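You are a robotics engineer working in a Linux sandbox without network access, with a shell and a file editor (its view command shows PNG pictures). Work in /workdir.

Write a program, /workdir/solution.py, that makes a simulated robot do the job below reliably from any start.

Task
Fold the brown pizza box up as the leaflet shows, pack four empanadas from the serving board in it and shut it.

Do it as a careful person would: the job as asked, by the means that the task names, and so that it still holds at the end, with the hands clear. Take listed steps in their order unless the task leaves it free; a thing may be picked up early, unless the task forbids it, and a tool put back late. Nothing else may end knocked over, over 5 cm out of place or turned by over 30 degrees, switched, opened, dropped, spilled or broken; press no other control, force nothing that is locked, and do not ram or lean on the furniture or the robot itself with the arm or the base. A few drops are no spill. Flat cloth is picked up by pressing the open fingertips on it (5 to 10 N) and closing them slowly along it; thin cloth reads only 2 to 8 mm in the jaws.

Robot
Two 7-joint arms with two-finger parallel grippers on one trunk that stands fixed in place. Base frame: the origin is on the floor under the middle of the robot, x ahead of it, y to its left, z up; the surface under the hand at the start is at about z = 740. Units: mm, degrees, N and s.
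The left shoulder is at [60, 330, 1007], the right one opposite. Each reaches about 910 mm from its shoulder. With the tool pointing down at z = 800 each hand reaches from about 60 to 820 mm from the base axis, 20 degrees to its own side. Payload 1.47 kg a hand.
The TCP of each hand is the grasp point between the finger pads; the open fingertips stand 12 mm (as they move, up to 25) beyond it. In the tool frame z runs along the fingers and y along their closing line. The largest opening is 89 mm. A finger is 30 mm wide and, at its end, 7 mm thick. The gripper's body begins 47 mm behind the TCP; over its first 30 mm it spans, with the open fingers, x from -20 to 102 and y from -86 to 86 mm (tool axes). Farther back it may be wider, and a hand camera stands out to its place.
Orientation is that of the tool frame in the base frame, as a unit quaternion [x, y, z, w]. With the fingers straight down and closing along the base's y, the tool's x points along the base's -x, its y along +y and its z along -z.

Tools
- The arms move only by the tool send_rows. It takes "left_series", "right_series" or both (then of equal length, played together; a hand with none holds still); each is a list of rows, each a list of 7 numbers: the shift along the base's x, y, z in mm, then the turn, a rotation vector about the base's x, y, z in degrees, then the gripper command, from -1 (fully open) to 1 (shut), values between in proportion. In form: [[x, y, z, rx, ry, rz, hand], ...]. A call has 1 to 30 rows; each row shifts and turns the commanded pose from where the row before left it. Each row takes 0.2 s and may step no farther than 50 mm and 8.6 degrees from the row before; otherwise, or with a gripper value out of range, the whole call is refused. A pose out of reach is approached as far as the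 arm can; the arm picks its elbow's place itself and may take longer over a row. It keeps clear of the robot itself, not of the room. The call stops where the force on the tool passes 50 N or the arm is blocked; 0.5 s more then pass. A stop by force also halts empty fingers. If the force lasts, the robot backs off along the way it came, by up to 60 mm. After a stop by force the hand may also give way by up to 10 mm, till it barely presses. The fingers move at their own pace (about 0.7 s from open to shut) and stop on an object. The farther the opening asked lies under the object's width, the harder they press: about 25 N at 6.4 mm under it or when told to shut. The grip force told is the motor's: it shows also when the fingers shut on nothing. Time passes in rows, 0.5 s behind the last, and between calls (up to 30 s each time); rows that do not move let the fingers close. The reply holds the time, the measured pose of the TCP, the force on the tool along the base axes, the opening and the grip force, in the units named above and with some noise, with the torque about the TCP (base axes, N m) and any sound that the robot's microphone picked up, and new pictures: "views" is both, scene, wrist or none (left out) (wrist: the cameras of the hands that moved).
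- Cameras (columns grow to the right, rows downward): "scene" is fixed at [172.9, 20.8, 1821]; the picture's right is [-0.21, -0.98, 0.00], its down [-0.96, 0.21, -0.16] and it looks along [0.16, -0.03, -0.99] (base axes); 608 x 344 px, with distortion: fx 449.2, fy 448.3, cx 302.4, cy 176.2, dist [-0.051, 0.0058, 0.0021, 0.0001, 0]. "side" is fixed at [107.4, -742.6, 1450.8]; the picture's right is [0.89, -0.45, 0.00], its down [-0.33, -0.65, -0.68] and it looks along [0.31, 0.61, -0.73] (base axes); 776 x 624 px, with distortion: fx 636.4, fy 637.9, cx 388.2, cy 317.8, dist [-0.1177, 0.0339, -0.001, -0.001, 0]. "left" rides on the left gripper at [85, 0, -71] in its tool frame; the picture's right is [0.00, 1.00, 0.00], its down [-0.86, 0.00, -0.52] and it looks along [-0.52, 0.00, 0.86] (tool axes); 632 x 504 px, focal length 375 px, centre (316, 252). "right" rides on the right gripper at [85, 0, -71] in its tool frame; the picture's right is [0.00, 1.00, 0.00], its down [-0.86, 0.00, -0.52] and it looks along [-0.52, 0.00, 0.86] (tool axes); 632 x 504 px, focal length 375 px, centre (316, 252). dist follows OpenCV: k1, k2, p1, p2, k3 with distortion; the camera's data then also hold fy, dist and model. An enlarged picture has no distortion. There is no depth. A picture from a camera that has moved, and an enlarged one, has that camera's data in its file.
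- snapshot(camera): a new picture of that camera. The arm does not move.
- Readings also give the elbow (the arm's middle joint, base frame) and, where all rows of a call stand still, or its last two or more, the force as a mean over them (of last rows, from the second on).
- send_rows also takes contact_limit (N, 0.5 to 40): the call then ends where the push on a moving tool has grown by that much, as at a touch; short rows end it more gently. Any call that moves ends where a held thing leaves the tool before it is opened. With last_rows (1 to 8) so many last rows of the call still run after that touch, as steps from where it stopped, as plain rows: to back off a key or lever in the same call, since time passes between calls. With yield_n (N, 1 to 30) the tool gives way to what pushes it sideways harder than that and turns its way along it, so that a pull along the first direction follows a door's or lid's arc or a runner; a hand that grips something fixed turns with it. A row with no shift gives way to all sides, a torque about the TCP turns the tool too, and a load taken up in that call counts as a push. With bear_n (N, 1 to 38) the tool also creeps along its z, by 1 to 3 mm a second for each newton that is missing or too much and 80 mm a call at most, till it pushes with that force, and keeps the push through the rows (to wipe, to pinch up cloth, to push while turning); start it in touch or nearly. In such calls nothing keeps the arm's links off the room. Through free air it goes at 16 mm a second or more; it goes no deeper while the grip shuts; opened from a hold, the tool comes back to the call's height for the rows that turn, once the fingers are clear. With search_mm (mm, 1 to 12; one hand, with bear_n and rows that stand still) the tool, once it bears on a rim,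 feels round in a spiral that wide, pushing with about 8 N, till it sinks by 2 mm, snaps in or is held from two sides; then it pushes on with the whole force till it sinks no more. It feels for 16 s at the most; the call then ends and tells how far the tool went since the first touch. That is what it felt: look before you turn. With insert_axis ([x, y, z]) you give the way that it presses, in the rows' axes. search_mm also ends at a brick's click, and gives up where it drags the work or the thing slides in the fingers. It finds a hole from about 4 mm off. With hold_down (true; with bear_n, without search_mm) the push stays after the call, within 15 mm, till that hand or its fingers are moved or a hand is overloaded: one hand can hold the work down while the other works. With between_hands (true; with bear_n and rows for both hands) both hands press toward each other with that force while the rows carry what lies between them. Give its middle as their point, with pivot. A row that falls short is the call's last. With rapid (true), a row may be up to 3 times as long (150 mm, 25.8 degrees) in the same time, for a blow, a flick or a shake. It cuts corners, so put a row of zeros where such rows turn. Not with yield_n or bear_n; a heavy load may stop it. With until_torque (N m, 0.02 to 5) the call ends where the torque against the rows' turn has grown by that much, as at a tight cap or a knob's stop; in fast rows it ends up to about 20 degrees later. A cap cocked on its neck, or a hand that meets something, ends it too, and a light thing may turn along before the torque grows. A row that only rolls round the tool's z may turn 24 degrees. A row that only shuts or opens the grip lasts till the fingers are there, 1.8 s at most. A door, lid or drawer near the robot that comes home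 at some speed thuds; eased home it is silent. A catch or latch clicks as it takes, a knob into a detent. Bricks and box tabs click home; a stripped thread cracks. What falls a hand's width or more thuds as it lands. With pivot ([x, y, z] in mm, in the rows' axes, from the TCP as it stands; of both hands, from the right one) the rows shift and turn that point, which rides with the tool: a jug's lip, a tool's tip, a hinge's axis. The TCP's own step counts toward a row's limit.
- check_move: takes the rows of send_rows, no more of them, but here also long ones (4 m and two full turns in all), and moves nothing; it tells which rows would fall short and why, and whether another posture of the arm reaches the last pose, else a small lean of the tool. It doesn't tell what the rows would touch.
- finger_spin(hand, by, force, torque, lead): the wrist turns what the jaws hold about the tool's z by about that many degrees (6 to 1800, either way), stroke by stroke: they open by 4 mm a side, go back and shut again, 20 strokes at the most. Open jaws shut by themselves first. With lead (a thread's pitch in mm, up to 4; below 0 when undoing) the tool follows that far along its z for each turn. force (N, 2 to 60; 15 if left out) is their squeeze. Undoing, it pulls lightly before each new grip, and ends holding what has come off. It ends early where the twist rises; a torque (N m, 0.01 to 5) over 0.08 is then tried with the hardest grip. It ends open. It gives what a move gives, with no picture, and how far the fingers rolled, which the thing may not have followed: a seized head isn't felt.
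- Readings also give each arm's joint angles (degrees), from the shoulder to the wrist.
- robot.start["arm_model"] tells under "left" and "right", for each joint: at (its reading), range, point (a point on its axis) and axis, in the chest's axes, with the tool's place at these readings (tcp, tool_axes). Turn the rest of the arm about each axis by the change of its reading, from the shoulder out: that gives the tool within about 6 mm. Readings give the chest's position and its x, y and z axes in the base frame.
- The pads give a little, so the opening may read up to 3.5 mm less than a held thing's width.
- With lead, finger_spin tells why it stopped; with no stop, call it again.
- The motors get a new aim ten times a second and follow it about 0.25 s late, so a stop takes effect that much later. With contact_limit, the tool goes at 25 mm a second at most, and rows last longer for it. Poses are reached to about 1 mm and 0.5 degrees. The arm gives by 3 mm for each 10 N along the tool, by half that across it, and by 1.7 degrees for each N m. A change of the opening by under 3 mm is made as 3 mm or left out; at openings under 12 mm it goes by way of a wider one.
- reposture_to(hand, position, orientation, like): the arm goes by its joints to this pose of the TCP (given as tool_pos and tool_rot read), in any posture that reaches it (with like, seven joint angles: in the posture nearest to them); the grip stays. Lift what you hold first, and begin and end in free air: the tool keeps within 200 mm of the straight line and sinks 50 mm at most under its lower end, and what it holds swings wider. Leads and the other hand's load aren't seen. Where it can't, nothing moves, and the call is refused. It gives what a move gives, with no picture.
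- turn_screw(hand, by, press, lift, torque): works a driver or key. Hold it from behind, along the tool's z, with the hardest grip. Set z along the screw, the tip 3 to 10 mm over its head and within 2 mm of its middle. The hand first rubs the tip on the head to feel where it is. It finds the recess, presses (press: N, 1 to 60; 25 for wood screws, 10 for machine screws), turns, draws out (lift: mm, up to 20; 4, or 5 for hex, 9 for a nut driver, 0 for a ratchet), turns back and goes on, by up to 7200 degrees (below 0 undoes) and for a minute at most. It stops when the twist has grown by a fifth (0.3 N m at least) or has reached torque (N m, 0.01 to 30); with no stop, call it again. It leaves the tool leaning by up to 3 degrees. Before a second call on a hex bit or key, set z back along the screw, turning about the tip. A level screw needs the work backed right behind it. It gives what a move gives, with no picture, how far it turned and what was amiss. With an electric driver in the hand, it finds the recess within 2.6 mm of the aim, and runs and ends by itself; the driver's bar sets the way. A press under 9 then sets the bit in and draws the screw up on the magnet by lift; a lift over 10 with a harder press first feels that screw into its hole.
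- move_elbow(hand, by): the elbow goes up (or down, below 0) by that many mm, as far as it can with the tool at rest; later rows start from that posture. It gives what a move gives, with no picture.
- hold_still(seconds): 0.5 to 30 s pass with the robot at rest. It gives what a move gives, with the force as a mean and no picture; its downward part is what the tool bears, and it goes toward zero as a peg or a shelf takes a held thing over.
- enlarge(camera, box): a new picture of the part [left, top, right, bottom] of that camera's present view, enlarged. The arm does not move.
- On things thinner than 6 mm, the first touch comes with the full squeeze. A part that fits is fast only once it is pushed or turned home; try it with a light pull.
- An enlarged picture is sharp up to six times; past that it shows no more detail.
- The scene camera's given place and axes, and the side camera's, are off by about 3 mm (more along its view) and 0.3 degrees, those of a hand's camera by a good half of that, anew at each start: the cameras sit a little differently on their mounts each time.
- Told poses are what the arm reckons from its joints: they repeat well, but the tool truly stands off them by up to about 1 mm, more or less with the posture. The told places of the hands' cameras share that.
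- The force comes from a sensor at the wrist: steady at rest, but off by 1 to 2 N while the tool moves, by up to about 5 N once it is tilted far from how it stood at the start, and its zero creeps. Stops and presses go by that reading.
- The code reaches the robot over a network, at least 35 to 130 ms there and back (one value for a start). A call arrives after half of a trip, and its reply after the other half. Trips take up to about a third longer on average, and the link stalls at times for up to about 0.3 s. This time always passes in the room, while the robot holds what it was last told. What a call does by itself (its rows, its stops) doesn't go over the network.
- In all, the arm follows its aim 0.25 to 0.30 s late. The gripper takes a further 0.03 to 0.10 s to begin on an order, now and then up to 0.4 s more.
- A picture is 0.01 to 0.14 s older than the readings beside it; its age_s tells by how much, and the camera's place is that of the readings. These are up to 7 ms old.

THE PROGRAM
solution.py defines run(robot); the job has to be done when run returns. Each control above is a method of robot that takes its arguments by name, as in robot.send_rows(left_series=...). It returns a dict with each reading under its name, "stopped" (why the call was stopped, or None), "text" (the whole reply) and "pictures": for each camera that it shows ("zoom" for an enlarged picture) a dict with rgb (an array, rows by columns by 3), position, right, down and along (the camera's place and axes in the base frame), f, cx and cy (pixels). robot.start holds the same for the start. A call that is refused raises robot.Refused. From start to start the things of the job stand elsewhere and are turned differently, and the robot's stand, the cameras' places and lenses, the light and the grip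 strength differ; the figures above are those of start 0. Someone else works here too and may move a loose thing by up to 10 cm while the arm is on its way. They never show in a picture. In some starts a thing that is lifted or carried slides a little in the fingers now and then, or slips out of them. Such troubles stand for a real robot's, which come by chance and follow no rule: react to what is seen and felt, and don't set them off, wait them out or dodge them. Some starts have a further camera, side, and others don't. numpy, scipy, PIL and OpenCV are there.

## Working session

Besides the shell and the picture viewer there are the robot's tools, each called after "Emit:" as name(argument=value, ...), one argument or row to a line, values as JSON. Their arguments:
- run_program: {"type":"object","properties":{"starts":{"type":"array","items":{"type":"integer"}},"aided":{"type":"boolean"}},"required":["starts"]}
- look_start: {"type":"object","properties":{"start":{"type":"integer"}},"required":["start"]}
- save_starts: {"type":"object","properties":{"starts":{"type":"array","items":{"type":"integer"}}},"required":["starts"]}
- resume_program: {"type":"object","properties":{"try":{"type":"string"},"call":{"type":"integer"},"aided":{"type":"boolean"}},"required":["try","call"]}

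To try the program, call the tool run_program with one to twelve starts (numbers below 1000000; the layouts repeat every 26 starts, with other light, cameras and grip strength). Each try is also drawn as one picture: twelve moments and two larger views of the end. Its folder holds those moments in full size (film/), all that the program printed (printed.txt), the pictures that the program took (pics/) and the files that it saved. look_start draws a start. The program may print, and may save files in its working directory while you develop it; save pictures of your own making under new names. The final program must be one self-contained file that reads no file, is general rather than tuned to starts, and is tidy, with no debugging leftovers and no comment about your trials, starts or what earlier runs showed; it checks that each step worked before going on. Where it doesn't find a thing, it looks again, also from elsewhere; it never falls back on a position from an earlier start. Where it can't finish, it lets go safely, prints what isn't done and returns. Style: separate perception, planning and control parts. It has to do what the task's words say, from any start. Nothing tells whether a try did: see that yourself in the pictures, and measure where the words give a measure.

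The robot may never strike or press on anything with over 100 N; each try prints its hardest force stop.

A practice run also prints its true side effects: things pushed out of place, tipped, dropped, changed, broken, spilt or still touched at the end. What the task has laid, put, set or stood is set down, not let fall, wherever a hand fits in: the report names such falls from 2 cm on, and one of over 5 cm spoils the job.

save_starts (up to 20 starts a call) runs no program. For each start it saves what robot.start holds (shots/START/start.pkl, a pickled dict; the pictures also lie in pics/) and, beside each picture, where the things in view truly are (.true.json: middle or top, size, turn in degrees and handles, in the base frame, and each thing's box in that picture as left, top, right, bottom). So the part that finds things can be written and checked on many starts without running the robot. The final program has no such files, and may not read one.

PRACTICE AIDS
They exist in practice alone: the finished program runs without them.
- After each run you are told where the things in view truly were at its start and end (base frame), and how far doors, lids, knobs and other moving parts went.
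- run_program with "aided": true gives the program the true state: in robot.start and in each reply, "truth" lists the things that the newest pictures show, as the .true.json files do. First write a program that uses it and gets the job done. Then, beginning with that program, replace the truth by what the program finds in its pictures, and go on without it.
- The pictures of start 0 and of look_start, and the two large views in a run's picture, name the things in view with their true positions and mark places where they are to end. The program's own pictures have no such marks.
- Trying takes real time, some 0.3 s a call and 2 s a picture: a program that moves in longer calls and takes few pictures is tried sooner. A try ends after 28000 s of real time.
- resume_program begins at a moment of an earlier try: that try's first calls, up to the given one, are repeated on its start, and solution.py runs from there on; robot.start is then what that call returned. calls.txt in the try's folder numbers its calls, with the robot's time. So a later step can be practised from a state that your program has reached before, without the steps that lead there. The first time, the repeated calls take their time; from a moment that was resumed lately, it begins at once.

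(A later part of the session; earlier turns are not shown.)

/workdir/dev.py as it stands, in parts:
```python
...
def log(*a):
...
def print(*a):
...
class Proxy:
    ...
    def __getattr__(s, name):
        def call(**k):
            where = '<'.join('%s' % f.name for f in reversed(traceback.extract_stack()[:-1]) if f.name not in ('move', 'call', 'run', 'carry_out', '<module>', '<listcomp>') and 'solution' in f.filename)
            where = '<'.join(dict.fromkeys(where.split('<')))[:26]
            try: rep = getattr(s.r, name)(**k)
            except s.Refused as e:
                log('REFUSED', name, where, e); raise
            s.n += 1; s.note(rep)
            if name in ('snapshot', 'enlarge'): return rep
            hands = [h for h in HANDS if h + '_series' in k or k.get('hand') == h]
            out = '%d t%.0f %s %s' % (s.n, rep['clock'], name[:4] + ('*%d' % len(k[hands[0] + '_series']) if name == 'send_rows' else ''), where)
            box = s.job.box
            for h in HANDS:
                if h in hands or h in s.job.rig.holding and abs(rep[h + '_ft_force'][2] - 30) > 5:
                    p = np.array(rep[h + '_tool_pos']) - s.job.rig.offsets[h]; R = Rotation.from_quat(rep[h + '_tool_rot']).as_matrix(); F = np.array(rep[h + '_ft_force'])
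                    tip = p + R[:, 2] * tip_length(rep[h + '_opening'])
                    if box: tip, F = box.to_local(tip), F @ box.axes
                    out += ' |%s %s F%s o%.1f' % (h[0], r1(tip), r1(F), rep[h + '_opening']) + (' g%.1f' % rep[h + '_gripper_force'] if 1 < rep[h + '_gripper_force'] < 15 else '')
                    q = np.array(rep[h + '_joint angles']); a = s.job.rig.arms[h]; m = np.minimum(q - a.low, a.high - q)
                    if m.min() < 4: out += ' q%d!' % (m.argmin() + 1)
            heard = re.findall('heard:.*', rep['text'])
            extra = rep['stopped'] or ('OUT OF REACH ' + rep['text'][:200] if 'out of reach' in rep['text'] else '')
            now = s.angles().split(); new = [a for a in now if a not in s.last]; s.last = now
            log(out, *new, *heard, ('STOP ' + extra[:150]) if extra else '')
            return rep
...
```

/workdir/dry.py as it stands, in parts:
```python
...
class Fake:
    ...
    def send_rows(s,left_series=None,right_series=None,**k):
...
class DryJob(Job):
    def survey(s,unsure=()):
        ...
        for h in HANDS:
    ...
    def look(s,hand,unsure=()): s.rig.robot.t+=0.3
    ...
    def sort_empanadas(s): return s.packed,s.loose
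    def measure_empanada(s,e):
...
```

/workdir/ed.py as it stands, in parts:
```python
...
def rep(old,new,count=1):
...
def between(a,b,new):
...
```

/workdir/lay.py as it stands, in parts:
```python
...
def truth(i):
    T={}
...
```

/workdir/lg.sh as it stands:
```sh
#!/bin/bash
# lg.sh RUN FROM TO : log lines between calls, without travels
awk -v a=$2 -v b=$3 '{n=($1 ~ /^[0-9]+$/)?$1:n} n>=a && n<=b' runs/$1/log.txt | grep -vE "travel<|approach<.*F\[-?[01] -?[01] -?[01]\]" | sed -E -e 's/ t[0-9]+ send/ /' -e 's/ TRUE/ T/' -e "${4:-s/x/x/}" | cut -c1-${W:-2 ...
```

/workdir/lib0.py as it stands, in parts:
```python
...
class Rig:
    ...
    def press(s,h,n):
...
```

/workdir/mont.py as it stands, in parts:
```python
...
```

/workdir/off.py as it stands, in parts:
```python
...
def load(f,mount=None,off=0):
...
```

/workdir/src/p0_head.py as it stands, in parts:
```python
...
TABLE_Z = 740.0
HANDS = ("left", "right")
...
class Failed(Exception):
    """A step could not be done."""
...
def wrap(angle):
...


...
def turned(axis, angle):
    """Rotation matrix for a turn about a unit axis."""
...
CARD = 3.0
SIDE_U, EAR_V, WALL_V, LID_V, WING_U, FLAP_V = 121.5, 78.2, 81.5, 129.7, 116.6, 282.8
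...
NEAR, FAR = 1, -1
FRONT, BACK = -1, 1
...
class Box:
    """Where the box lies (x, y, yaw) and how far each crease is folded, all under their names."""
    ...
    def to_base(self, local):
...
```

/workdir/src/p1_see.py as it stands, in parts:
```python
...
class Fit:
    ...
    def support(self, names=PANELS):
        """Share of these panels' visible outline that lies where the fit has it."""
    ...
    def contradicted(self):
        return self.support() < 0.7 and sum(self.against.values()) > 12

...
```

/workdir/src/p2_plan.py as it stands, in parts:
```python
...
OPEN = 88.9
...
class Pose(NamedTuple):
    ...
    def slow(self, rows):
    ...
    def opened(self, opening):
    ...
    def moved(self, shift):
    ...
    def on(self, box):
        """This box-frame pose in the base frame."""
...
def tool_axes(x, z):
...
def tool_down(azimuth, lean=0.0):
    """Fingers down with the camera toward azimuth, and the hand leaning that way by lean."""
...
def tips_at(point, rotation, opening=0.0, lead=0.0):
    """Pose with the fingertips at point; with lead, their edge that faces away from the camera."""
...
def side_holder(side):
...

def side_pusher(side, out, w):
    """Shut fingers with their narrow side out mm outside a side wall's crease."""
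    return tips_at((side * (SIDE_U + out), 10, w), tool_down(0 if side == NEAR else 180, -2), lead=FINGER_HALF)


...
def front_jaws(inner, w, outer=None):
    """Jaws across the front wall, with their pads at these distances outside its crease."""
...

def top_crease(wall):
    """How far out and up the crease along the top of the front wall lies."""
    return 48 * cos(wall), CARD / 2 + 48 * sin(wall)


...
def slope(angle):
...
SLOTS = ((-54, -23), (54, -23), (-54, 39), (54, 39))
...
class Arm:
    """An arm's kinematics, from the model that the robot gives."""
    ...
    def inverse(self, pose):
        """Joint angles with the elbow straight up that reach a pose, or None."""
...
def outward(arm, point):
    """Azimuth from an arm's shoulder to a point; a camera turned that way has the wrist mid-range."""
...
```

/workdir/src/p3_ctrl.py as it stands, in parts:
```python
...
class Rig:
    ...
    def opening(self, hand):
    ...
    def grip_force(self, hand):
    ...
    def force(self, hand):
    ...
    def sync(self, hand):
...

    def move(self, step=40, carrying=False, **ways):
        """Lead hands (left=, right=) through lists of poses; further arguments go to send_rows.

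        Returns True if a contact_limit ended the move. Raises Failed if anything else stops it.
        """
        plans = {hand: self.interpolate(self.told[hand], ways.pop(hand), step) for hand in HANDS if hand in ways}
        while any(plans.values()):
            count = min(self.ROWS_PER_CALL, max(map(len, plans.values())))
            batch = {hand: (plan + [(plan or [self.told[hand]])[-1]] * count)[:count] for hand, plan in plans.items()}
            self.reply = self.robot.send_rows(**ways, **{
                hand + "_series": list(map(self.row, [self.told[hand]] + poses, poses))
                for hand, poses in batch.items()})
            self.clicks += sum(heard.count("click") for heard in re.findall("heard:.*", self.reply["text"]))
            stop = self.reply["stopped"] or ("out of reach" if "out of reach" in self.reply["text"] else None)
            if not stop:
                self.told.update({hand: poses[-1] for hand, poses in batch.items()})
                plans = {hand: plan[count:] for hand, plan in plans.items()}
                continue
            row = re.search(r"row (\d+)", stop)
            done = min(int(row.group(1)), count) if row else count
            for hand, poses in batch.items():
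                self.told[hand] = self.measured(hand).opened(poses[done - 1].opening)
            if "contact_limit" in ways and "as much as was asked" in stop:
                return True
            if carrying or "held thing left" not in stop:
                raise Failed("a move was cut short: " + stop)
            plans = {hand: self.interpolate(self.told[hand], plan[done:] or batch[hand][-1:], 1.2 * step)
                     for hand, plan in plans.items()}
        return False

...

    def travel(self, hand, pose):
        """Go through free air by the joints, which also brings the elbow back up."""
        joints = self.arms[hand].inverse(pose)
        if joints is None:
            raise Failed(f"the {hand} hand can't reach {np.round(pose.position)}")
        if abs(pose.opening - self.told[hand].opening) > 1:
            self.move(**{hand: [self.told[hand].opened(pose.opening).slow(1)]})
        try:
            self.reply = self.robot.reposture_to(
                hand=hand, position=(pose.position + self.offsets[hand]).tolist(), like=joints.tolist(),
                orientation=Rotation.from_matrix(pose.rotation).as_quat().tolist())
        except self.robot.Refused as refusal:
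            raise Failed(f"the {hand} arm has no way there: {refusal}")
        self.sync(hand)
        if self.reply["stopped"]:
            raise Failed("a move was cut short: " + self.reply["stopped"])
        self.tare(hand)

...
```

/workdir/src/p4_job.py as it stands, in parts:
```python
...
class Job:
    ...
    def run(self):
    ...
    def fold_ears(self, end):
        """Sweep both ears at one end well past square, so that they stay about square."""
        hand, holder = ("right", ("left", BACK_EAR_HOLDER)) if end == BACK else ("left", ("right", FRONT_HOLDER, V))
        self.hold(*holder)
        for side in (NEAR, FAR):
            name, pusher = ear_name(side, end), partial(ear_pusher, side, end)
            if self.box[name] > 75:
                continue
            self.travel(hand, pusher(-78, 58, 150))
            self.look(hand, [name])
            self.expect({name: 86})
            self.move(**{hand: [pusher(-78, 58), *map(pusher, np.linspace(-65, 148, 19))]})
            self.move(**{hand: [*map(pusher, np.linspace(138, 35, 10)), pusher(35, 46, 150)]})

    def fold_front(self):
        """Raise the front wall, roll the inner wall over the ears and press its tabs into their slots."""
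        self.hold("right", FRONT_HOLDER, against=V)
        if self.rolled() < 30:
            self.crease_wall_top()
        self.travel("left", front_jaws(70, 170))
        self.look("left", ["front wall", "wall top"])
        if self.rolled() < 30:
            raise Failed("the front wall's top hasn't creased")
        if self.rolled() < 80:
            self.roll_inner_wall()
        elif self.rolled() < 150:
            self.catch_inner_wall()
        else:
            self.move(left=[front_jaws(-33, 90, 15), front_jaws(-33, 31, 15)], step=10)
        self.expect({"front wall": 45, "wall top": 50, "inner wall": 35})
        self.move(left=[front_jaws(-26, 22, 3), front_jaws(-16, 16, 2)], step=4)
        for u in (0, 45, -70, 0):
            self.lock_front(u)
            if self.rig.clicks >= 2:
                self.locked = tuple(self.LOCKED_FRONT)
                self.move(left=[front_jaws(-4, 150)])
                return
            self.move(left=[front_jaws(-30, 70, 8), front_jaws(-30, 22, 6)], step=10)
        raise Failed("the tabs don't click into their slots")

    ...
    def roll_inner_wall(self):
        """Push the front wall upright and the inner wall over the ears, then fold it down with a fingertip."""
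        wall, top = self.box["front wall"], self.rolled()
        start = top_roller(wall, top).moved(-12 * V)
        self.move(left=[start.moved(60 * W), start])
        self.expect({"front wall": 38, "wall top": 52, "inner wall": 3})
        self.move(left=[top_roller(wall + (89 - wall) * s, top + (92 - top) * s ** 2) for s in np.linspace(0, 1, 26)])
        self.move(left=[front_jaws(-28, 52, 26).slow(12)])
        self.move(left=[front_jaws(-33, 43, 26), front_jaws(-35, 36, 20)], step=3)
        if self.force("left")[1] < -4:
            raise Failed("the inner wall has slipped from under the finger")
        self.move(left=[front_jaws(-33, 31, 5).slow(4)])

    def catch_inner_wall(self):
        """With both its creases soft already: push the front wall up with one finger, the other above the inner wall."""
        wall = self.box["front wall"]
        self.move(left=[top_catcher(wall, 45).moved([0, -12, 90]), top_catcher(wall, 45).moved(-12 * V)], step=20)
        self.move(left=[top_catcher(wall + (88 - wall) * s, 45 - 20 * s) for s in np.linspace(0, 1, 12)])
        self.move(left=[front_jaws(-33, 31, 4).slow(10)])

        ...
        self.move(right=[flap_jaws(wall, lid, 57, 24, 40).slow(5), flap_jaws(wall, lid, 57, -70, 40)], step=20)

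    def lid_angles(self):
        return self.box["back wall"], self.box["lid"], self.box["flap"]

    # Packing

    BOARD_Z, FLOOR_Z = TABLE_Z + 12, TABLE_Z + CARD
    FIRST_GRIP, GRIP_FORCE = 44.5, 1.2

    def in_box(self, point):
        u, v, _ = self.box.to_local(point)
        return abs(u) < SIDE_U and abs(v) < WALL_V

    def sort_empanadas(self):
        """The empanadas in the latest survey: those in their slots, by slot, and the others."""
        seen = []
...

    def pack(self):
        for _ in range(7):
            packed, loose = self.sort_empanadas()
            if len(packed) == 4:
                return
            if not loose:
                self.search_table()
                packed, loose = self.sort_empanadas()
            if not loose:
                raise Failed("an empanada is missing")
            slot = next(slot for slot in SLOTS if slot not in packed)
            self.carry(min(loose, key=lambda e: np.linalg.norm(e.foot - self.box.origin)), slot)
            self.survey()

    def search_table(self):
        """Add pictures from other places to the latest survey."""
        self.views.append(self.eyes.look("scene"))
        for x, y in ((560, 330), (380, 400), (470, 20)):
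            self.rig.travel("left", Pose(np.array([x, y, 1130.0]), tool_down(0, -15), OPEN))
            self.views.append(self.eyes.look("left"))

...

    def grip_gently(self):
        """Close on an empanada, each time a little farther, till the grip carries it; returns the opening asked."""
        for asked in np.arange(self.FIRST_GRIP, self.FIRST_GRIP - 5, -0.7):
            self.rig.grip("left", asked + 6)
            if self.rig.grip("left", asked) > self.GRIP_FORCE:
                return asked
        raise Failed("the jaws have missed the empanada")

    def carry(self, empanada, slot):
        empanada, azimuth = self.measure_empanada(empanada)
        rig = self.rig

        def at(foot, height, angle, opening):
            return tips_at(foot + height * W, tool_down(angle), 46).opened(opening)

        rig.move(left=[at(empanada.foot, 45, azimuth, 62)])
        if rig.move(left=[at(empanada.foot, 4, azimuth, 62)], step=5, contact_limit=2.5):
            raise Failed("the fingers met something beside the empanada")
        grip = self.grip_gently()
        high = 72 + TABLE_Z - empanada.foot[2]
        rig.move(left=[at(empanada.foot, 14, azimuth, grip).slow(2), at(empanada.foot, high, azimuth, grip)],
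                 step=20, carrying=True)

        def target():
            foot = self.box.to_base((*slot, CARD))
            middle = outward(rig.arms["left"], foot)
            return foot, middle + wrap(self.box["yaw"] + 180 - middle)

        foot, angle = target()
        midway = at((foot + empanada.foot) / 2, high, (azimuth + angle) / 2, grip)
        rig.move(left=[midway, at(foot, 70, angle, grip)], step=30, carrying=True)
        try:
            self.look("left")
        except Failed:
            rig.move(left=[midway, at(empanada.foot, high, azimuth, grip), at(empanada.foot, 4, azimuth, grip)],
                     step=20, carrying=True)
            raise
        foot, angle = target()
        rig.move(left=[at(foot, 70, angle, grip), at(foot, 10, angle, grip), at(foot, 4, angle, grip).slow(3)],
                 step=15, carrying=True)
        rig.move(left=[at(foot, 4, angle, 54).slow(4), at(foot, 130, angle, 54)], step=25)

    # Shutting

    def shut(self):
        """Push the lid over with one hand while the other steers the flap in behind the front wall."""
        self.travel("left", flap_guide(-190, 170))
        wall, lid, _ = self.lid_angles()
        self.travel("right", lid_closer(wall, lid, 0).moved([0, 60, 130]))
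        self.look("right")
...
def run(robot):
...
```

View /workdir/my/m.png

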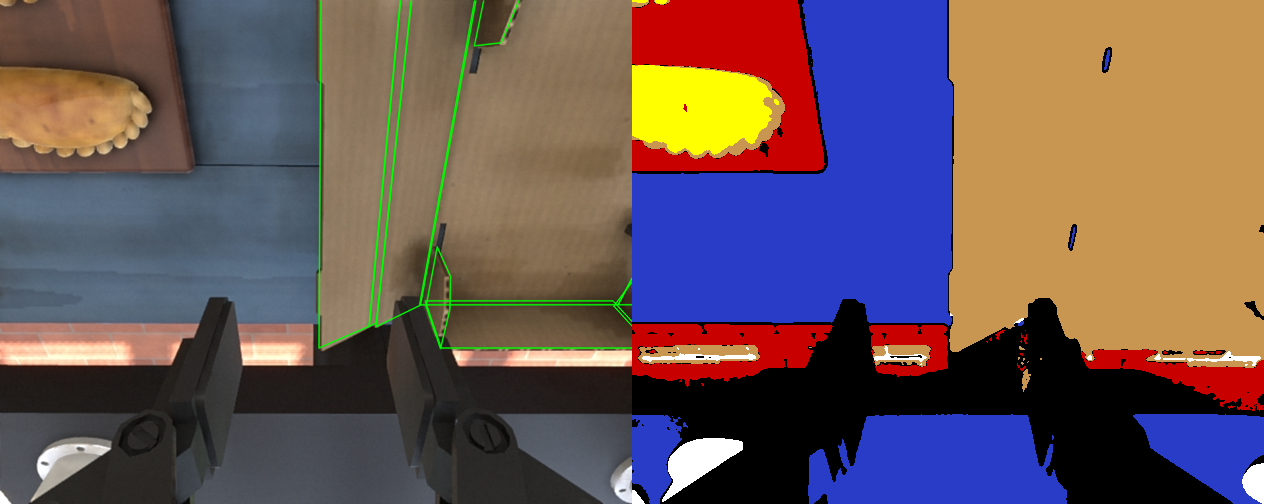

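```bash
cd /workdir && W=170 ./lg.sh 042_start25 50 58; python3 mont.py my/m.png 2 776 runs/045_start25/film/05_94s.png runs/045_start25/film/09_205s.png; python3 - <<'E'
from off import *
st=pickle.load(open('shots/25/start.pkl','rb'))
arms={h:Arm(st,h) for h in HANDS}
for b in ((334,-234,183),(379,-212,186),(478,-131,193)):
    b=Box(dict(zip(('x','y','yaw'),b)))
    print([np.round(arms[h].inverse(p.on(b))) for h,p in (('right',side_pusher(FAR,-50,30)),('left',side_holder(FAR)))])
print(arms['left'].low,arms['left'].high, arms['left'].shoulder, arms['right'].shoulder)
E
```

```text
50 *13 lift_edge<fold_side |r [-186 10 1] F[-9 -0 0] o0.0 
51 *2 lift_edge<fold_side |r [-186 10 1] F[-12 -0 1] o0.0 
52 *1 lift_edge<fold_side |r [-186 10 1] F[-14 0 2] o0.0 
53 *12 lift_edge<fold_side |r [-167 12 38] F[-12 4 7] o0.0 fs=51 
54 *24 fold_side |l [61 -16 3] F[0 -2 4] o88.8 |r [-85 10 27] F[3 1 11] o0.0 fs=148 ffe=-36 fbe=-36 STOP stopped in row 24 (right hand): the force on the tool passed its 
PRINT Trouble with folding the far side up: a move was cut short: stopped in row 24 (right hand): the force on the tool passed its limit at 58 N (the readings are from af
55 *11 let_go |l [61 -15 3] F[0 -2 4] o88.8 |r [-83 11 165] F[-0 -0 -0] o12.8 fs=84 ffe=-16 fbe=-16 
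56 *7 release<let_go |l [61 -10 147] F[-0 0 0] o88.8 
57 *11 let_go |l [63 -10 274] F[-0 0 -0] o88.8 STOP OUT OF REACH clock: 118.5
left_tool_pos: [273.1, -225.0, 1026.1]
left_tool_rot: [-0.03, 1.0, -0.002, 0.002]
left_ft_force: [0.2, 0.0, -0.2]
left_torqu
PRINT Trouble drawing the left hand back: a move was cut short: out of reach
[array([ 14.,  -0.,   0., 151.,  -1.,  27.,  12.]), array([  69.,   39.,    0.,   98.,   -0.,   43., -108.])]
[array([ 16.,   8.,   0., 141.,  -1.,  30.,  11.]), array([  64.,   39.,    0.,   98.,   -0.,   43., -110.])]
[array([ 23.,  26.,   0., 113.,  -1.,  39.,  10.]), array([  52.,   37.,    0.,  101.,   -0.,   41., -115.])]
[-175. -116. -175.   -3. -175.  -95. -175.] [175. 118. 175. 181. 175. 178. 175.] [  59.868  329.824 1007.   ] [  60.132 -330.176 1007.   ]
```

View /workdir/my/m.png

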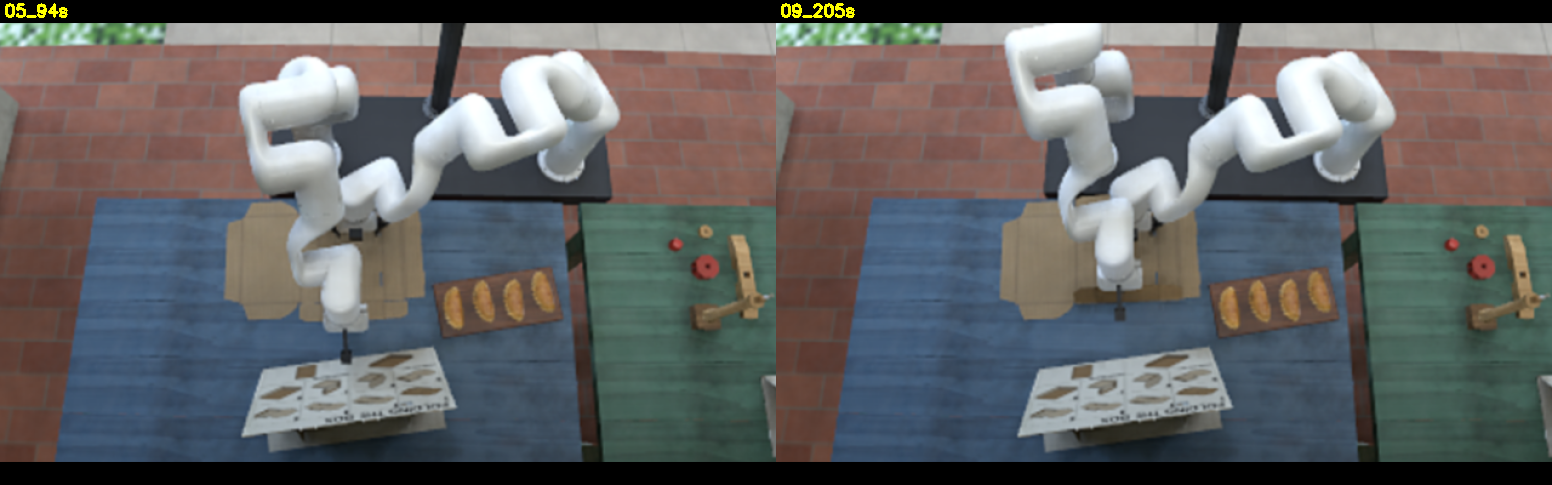

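```bash
cd /workdir && cat ed.py && cat > e29.py <<'E'
from ed import *
rep('''def side_pusher(side, out, w):
    """Shut fingers with their narrow side out mm outside a side wall's crease."""
    return tips_at((side * (SIDE_U + out), 10, w),''','''def side_pusher(side, out, w):
    """Shut fingers with their narrow side out mm outside a side wall's crease; over the base, clear of the holder."""
    v = np.interp(out, (-44, 0), (48, 10))
    return tips_at((side * (SIDE_U + out), v, w),''')
rep('''return self.support() < 0.7 and sum(self.against.values()) > 12''','''return self.support() < 0.6 and sum(self.against.values()) > 12''')
rep('''def top_crease(wall):''','''def top_presser(inner, w, opening, lean):
    """Jaws leaning away from the box, with the upper fingertip at that distance outside the front wall's crease."""
    tip = np.array([15, -WALL_V - inner, w])
    return tips_at(tip - opening / 2 * slope(lean), tool_axes(-U, -slope(90 + lean)), opening)


def top_crease(wall):''')
between('''        self.move(left=[front_jaws(-28, 52, 26).slow(12)])''','''    def catch_inner_wall''','''        self.move(left=[top_presser(-21, 52, 47, 0).slow(10)])
        self.move(left=[top_presser(-21, 51, 47, 14).slow(4), top_presser(-24, 45, 36, 20).slow(5)])
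        self.move(left=[top_presser(-30, 35, 37, 14).slow(6)])
        if np.linalg.norm(self.force("left")) > 22:
            raise Failed("the inner wall has slipped from under the finger")
        self.move(left=[top_presser(-30, 29, 35, 0).slow(5)])

''')
rep('''        self.move(left=[front_jaws(-26, 22, 3), front_jaws(-16, 16, 2)], step=4)
''','''        self.move(left=[front_jaws(-26, 22, 3), front_jaws(-16, 16, 2)], step=4)
        if self.rig.opening("left") > 28:
            raise Failed("the inner wall won't go down")
''')
rep('''            self.move(**{hand: [*map(pusher, np.linspace(138, 35, 10)), pusher(35, 46, 150)]})
''','''            self.move(**{hand: [*map(pusher, np.linspace(138, 35, 10)), pusher(35, 46, 70)]})
            if end == FRONT:
                self.right_side(side)
            self.move(**{hand: [pusher(35, 46, 150)]})

    def right_side(self, side):
        """Press a side's front ear down till the side stands upright, and ease off."""
        pusher = partial(ear_pusher, side, FRONT, 88, 26)
        self.move(left=[pusher(70), pusher(56), pusher(45).slow(5)])
        self.move(left=[pusher(52).slow(7), pusher(70)])
''')
# carrying
rep('''    def move(self, step=40, carrying=False, **ways):''','''    def move(self, step=40, **ways):''')
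rep('''            if carrying or "held thing left" not in stop:''','''            if "held thing left" not in stop:''')
rep('''    def travel(self, hand, pose):
        """Go through''','''    def load(self, hand):
        """The weight that a hand bears, measured at rest."""
        self.reply = self.robot.hold_still(seconds=0.6)
        return -self.force(hand)[2]

    def travel(self, hand, pose):
        """Go through''')
rep('''    FIRST_GRIP, GRIP_FORCE = 44.5, 1.2''','''    TOUCH, SQUEEZES, GRIP_FORCE, LEAST_WEIGHT = 45.6, (44.0, 43.2, 42.4), 1.7, 0.4''')
between('''    def pack(self):''','''    def search_table''','''    def pack(self):
        for _ in range(8):
            packed, loose = self.sort_empanadas()
            if len(packed) == 4:
                return
            if not loose:
                self.search_table()
                packed, loose = self.sort_empanadas()
            if not loose:
                raise Failed("an empanada is missing")
            slot = next(slot for slot in SLOTS if slot not in packed)
            self.carry(min(loose, key=lambda e: np.linalg.norm(e.foot - self.box.origin)), slot)
            self.survey()

''')
between('''    def grip_gently(self):''','''    # Shutting''','''    def grip_gently(self):
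        """Touch an empanada, then squeeze a little at a time till the grip will carry it; returns the opening asked."""
        self.rig.grip("left", self.TOUCH)
        for asked in self.SQUEEZES:
            if self.rig.grip("left", asked) > self.GRIP_FORCE:
                return asked
        raise Failed("the jaws have missed the empanada")

    def carry(self, empanada, slot):
        """Take an empanada to its slot. One that slips out on the way is left for the next survey to find."""
        empanada, azimuth = self.measure_empanada(empanada)
        rig = self.rig

        def at(foot, height, angle, opening):
            return tips_at(foot + height * W, tool_down(angle), 46).opened(opening)

        def target():
            foot = self.box.to_base((*slot, CARD))
            middle = outward(rig.arms["left"], foot)
            return foot, middle + wrap(self.box["yaw"] + 180 - middle)

        def set_down(foot, angle):
            rig.move(left=[at(foot, 70, angle, grip), at(foot, 36, angle, grip)], step=15)
            rig.move(left=[at(foot, 10, angle, grip), at(foot, 4, angle, grip).slow(3)], step=5, contact_limit=4)
            rig.grip("left", 54)
            rig.move(left=[at(foot, 130, angle, 54)], step=25)

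        rig.move(left=[at(empanada.foot, 45, azimuth, 62)])
        if rig.move(left=[at(empanada.foot, 4, azimuth, 62)], step=5, contact_limit=2.5):
            raise Failed("the fingers met something beside the empanada")
        empty = rig.load("left")
        grip = self.grip_gently()
        high = 72 + TABLE_Z - empanada.foot[2]
        foot, angle = target()
        midway = at((foot + empanada.foot) / 2, high, (azimuth + angle) / 2, grip)
        rig.move(left=[at(empanada.foot, 14, azimuth, grip).slow(2), at(empanada.foot, high, azimuth, grip)], step=20)
        rig.move(left=[midway, at(foot, 70, angle, grip)], step=30)
        if rig.load("left") - empty < self.LEAST_WEIGHT and rig.grip_force("left") < self.GRIP_FORCE:
            return
        try:
            self.look("left")
        except Failed:
            rig.move(left=[midway], step=30)
            set_down(empanada.foot, azimuth)
            raise
        set_down(*target())

''')
E
python3 e29.py; sed -i "s/hands = \[h for h in HANDS if h + '_series' in k or k.get('hand') == h\]/hands = [h for h in HANDS if h + '_series' in k or k.get('hand') == h] or ['left']/; s/(' g%.1f' % rep\[h + '_gripper_force'\] if 1 < rep\[h + '_gripper_force'\] < 15 else '')/(' g%.1f' % rep[h + '_gripper_force'] if 1 < rep[h + '_gripper_force'] and rep[h + '_opening'] > 14 else '') + (' z%.2f' % F[2] if name == 'hold_still' else '')/" dev.py; cat build.py; cat dry.py | head -80
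```

```text
import glob
def rep(old,new,count=1):
    hits=[f for f in sorted(glob.glob('src/p*.py'))+['dev.py'] if old in open(f).read()]
    assert len(hits)==1,(old[:60],hits); s=open(hits[0]).read(); assert s.count(old)==count,(old[:60],s.count(old)); open(hits[0],'w').write(s.replace(old,new))
def between(a,b,new):
    hits=[f for f in sorted(glob.glob('src/p*.py'))+['dev.py'] if a in open(f).read()]
    assert len(hits)==1,(a[:60],hits); s=open(hits[0]).read(); i=s.index(a); j=s.index(b,i) if b else len(s); open(hits[0],'w').write(s[:i]+new+s[j:])
"""build.py final | dev [stop=NAME] [resume=RUN:CALL] [hook=file]"""
import sys,glob,pickle
src=''.join(open(f).read() for f in sorted(glob.glob('src/p*.py')))
if sys.argv[1]!='final':
    o=dict(a.split('=',1) for a in sys.argv[2:]); src+=open('dev.py').read()
    if 'stop' in o: src+='\nSTOP_AFTER=%r\n'%o['stop']
    if 'resume' in o:
        r,c=o['resume'].split(':'); d=glob.glob('runs/%s*'%r)[0]; S=pickle.load(open(d+'/states.pkl','rb'))
        if int(c) not in S: print('have',sorted(S)); sys.exit(1)
        src+='\nSTATE=%r\n'%S[int(c)]; print(d)
    if 'hook' in o: src+=open(o['hook']).read()
open('solution.py','w').write(src); compile(src,'solution.py','exec')
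import sys,pickle,glob,time
exec(''.join(open(f).read() for f in sorted(glob.glob('src/p*.py'))))
from lay import truth
def true_pose(T):
    b=T['box']; return dict(x=b['centre'][0],y=b['centre'][1],yaw=b['yaw']%360)
def seed_ik(arm,pose,q):
    q=q.copy(); free=[0,1,3,4,5,6]; w=np.array([1/300]*3+[1]*3)
    for _ in range(30):
        p,R,J=arm.forward(q); e=w*np.r_[pose.position-p,np.radians(to_rotvec(pose.rotation@R.T))]
        if np.abs(e).max()<2e-3: return q
        J=w[:,None]*J[:,free]; d=np.degrees(J.T@np.linalg.solve(J@J.T+1e-4*np.eye(6),e)); q[free]+=d*min(1,20/np.abs(d).max())
def chain(arm,q):
    rot,shift,P=np.eye(3),np.zeros(3),[]
    for p,a,d in zip(arm.points,arm.axes,q-arm.at):
        P.append(rot@p+shift); t=turned(a,d); rot,shift=rot@t,shift+rot@(p-t@p)
    tcp=rot@arm.tcp+shift; R=rot@arm.tool
    L=[P[1]-[0,0,200],P[1],P[2],P[3],P[4],P[6],tcp-100*R[:,2]]
    return np.concatenate([np.linspace(a,b,8) for a,b in zip(L,L[1:])])
def hand_cloud(pose):
    f=pose.opening/2; t=tip_length(pose.opening); b=45+0.4*pose.opening
    P=[(x,s*(f+y),z) for s in(-1,1) for x in(-12,12) for y,z in((4,t),(8,t-25),(14,t-48))]+[(0,s*b,z) for s in(-1,1) for z in(-50,-80)]+[(x,y,z) for x,y,z in((100,0,-60),(100,0,-90),(60,0,-70),(-60,0,-110),(-35,0,-90),(0,0,-60))]+[(40*cos(a),50*sin(a),z) for a in range(0,360,45) for z in(-110,-150)]
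    return pose.position+np.array(P)@pose.rotation.T
class Fake:
    class Refused(Exception): pass
    def __init__(s,start):
        s.start=start; s.arms={h:Arm(start,h) for h in HANDS}; s.q={h:np.array(start[h+'_joint angles'],float) for h in HANDS}
        s.pose={h:Pose(np.array(start[h+'_tool_pos']),Rotation.from_quat(start[h+'_tool_rot']).as_matrix(),88.9) for h in HANDS}; s.t=0; s.worst={}; s.tag=''; s.calls=0
    def note(s,k,v):
        if v<s.worst.get(k,(1e9,))[0]: s.worst[k]=(round(float(v)),s.tag)
    def check(s,jump=''):
        for h in HANDS:
            a=s.arms[h]; s.note('joint',min((s.q[h]-a.low).min(),(a.high-s.q[h]).min()))
            s.note('room',s.job.room.clearance(hand_points(s.pose[h])).min() if s.job.room else 999)
            s.note('reach',a.reach_margin(s.pose[h].position,s.pose[h].rotation[:,2])); s.note('q5sing',abs(sin(s.q[h][5]))*57)
        A,B=(chain(s.arms[h],s.q[h]) for h in HANDS); s.note('arms'+jump,np.linalg.norm(A[:,None]-B,axis=2).min())
        A,B=(hand_cloud(s.pose[h]) for h in HANDS); s.note('hands'+jump,np.linalg.norm(A[:,None]-B,axis=2).min())
        if jump and s.job.box:
            R=s.job.box.place(RIM_PANEL,RIM); s.note('jumpbox',np.linalg.norm(hand_cloud(s.pose[s.jh])[:,None]-R,axis=2).min())
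    def reply(s,**k):
        r=dict(stopped=None,text='heard: click, click',clock=s.t); s.calls+=1
        for h in HANDS:
            p=s.pose[h]; r.update({h+'_tool_pos':p.position,h+'_tool_rot':Rotation.from_matrix(p.rotation).as_quat(),h+'_opening':max(p.opening,3),h+'_gripper_force':3.5*(p.opening<44),h+'_ft_force':[0,0,30.*('bear_n' in k)]})
        return r
    def send_rows(s,left_series=None,right_series=None,**k):
        ser={h:v for h,v in(('left',left_series),('right',right_series)) if v}; n=len(next(iter(ser.values()))); assert n<=30 and all(len(v)==n for v in ser.values())
        for i in range(n):
            dt=0.2
            for h,v in ser.items():
                r=np.array(v[i]); assert np.linalg.norm(r[:3])<=50 and np.linalg.norm(r[3:6])<=8.6
                p=s.pose[h]; s.pose[h]=Pose(p.position+r[:3],from_rotvec(r[3:6])@p.rotation,(1-r[6])/2*OPEN); q=seed_ik(s.arms[h],s.pose[h],s.q[h])
                if q is None: s.note('NOIK '+h,0)
                else: s.q[h]=q
                if 'contact_limit' in k: dt=max(dt,np.linalg.norm(r[:3])/25)
            s.t+=dt; s.check()
        s.t+=0.7; return s.reply(**k)
    def reposture_to(s,hand,position,orientation,like):
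        q0=s.q[hand]; s.jh=hand
        for f in np.linspace(0.05,1,20):
            s.q[hand]=q0+f*(np.array(like)-q0); p,R,_=s.arms[hand].forward(s.q[hand]); s.pose[hand]=Pose(p,R,s.pose[hand].opening); s.check('J')
        s.t+=3; return s.reply()
def room_of(i,start,box):
    vs=[View(c,start['pictures'][c]) for c in('left','right','scene','side')]
    for v in vs[2:]: v.paper=v.paper&False; v.wood=v.wood&False; v.pastry=v.pastry*0
    vs[0].paper=vs[0].paper&False
    r=Room(vs,box); T=truth(i); E=np.array([e['centre'] for e in T['emp'].values()]); c=E.mean(0); d=np.linalg.svd(E-c)[2][0]; n=np.cross(W,d); g=table_grid(4)-c
    r.gap=np.hypot(np.maximum(0,np.abs(g@d)-158),np.maximum(0,np.abs(g@n)-73)); return r
class DryJob(Job):
    def survey(s,unsure=()):
        x=float(np.clip(s.box['x']+20,400,500))
        for h in HANDS:
            if h not in s.rig.holding: s.rig.travel(h,lookout(h,x))
        s.room=s.ROOM
    def look(s,hand,unsure=()): s.rig.robot.t+=0.3
    def calibrate(s):
        for hand,poses in CALIBRATION_POSES.items():
            home=s.rig.told[hand]
            for p in poses: s.travel(hand,p)
            s.rig.travel(hand,home)
        s.eyes.mounts={1:1}
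    def lift_edge(s,hand,pusher,out,*a,**k):
```

```bash
cd /workdir && cat > e30.py <<'E'
from ed import *
rep('''and rig.grip_force("left") < self.GRIP_FORCE:
            return
''','''and rig.grip_force("left") < self.GRIP_FORCE:
            rig.move(left=[at(foot, 130, angle, grip)])
            return
''')
E
python3 e30.py; sed -n 80,140p dry.py; cat > h_grip2.py <<'E'

def grip_test(job):
    rig = job.rig; job.survey()
    loose = sorted(job.sort_empanadas()[1], key=lambda e: e.foot[0])
    for e, plan in zip(loose, [(45.6, 44.0), (45.6, 42.6), (45.6, 44.4), (45.8, 44.9, 44.0)]):
        e, az = job.measure_empanada(e)
        at = lambda h, o: tips_at(e.foot + h * W, tool_down(az), 46).opened(o)
        rig.move(left=[at(45, 62)]); rig.move(left=[at(4, 62)], step=5, contact_limit=2.5)
        def send(rows, tag=''):
            r = rig.reply = rig.robot.r.send_rows(left_series=rows)
            out.append('%s%.1f/%.1f%s' % (tag, r['left_opening'], r['left_gripper_force'], 'L' if r['stopped'] else '')); return r
        for rep in range(20):
            out = []
            for o in plan:
                g = 1 - 2 * o / OPEN; send([[0, 0, 0, 0, 0, 0, g]], '>')
            send([[0, 0, 3 * s, 0, 0, 0, g] for s in (1, 1, -1, -1)], '^')
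            log('G', plan, rep, ''.join(out))
            rig.sync('left'); rig.grip('left', 62)
            p = at(4, 62); p = p._replace(rotation=turned(W, (-2, 0, 2)[rep % 3]) @ p.rotation)
            rig.move(left=[p.moved(p.rotation[:, 1] * (1.5 if rep % 2 else -1.5))])
        rig.move(left=[at(130, 62)])
def HOOK(job):
    x, y = job.rig.robot.truth['box']['centre'][:2] if 'box' in job.rig.robot.truth else (0, 0)
    if (round(x), round(y)) in ((390, -146), (370, -91)): return grip_test(job)
    job.run()
E
python3 - <<'E'
from lay import truth
for i in range(26):
    b=truth(i)['box']; print(i,b['centre'][:2],round(b['yaw']%360),end=' | ')
E
```

```text
    def lift_edge(s,hand,pusher,out,*a,**k):
        s.force=lambda h:15*out; Job.lift_edge(s,hand,pusher,out,*a,**k); del s.force
    def slide(s,m,goal):
        s.moves.append('%s>(%d,%d,%d)'%(s.rig.robot.tag.split()[-1] if 0 else s.st[:6],goal['x'],goal['y'],goal['yaw'])); t=s.rig.robot.tag; s.rig.robot.tag='slide '+s.st; Job.slide(s,m,goal); s.rig.robot.tag=t
    def place(s,st):
        s.st=st; Job.place(s,st); b=s.box; m=Placer(s.rig.arms,s.room).margin(np.array([[b['x'],b['y'],b['yaw']]]),STATIONS[st])[0]
        if m<0: s.moves.append('[%s %d]'%(st,m))
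    def carry_out(s,step):
        s.rig.robot.tag=step.name.replace('folding ','').replace('the ',''); return Job.carry_out(s,step)
    def sort_empanadas(s): return s.packed,s.loose
    def measure_empanada(s,e):
        az=grasp_azimuth(s.rig.arms['left'],s.room,e); s.rig.travel('left',tips_at(e.foot+135*W,tool_down(az),OPEN)); return e,az
    def carry(s,e,slot):
        s.room=type('R',(),dict(clearance=s.ROOM.leaflet_clearance,leaflet_clearance=s.ROOM.leaflet_clearance))
        Job.carry(s,e,slot); s.packed[slot]=e; s.loose=[o for o in s.loose if o is not e]
for i in map(int,sys.argv[1:]) if len(sys.argv)>1 else range(26):
    start=pickle.load(open(f'shots/{i}/start.pkl','rb')); T=truth(i); f=Fake(start); j=DryJob(f); f.job=j; j.moves=[]
    j.box=Box(true_pose(T)); j.ROOM=room_of(i,start,j.box); j.packed={}; j.loose=[Empanada(np.array([*e['centre'][:2],752.]),e['yaw'],1) for e in T['emp'].values()]
    out=[]; _p=print; print=lambda *a:out.append(' '.join(map(str,a))); j.run(); print=_p
    lim={'joint':8,'room':5,'reach':-8,'arms':125,'armsJ':125,'hands':22,'handsJ':30,'jumpbox':25,'q5sing':12}
    print(i,'foot %d'%j.ROOM.foot[1] if j.ROOM.foot else 'NOFOOT','t=%d'%f.t,f.calls,' '.join(j.moves),{k:v for k,v in f.worst.items() if v[0]<lim.get(k,1)},out[:-1][:2] if 'Not' in out[-1] else '',flush=True)
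0 [403.0, -128.0] 168 | 1 [392.0, -201.0] 190 | 2 [370.0, -91.0] 178 | 3 [382.0, -225.0] 170 | 4 [492.0, -173.0] 174 | 5 [474.0, -145.0] 167 | 6 [432.0, -252.0] 181 | 7 [390.0, -146.0] 163 | 8 [415.0, -231.0] 180 | 9 [427.0, -160.0] 191 | 10 [422.0, -211.0] 179 | 11 [453.0, -207.0] 167 | 12 [547.0, -271.0] 192 | 13 [439.0, -190.0] 148 | 14 [530.0, -222.0] 180 | 15 [424.0, -174.0] 185 | 16 [461.0, -213.0] 172 | 17 [451.0, -56.0] 163 | 18 [461.0, -176.0] 213 | 19 [427.0, -194.0] 184 | 20 [462.0, -224.0] 174 | 21 [416.0, -139.0] 173 | 22 [414.0, -167.0] 178 | 23 [432.0, -208.0] 176 | 24 [564.0, -193.0] 156 | 25 [389.0, -224.0] 193 | 
```

```bash
cd /workdir && sed -i "s/h+'_opening':max(p.opening,3)/h+'_opening':max(p.opening,3 if h=='right' else 9)/; s/3.5\*(p.opening<44)/3.5*(p.opening<44.2)/; s/^    def reposture_to(s,hand/    def hold_still(s,seconds): s.t+=seconds; return s.reply()\n&/" dry.py && nproc && (for i in 25 1 3 5 6 8; do timeout 500 python3 dry.py $i & done; wait) 2>&1 | cut -c1-420
```

```text
2
5 foot 727 t=671 285 far si>(450,-110,184) {'joint': (7, 'back ears in'), 'arms': (122, 'shutting box')} 
8 foot 703 t=695 294 near s>(460,-180,192) lid>(390,-190,188) {'joint': (-3, 'near side up'), 'arms': (122, 'shutting box')} 
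3 foot 602 t=777 330 far si>(360,-140,176) near s>(420,-110,188) back e>(410,-290,200) front>(380,-200,188) {'joint': (1, 'slide back ears'), 'arms': (122, 'shutting box')} 
6 foot 658 t=744 315 far si>(390,-160,176) back e>(420,-300,196) front>(380,-200,188) {'joint': (3, 'near side up'), 'arms': (122, 'shutting box')} 
1 foot 667 t=728 309 near s>(450,-180,184) back e>(430,-210,200) lid>(390,-190,188) {'joint': (5, 'back ears in'), 'arms': (122, 'shutting box')} 
25 foot 565 t=801 339 far si>(340,-240,176) near s>(420,-230,176) [near side -22] back e>(390,-330,200) front>(330,-230,176) lid>(330,-230,188) {'joint': (-6, 'back ears in'), 'reach': (-21, 'near side up'), 'arms': (122, 'shutting box')} 
```

```bash
cd /workdir
python3 build.py dev hook=h_grip2.py
```

```text
(no output)
```

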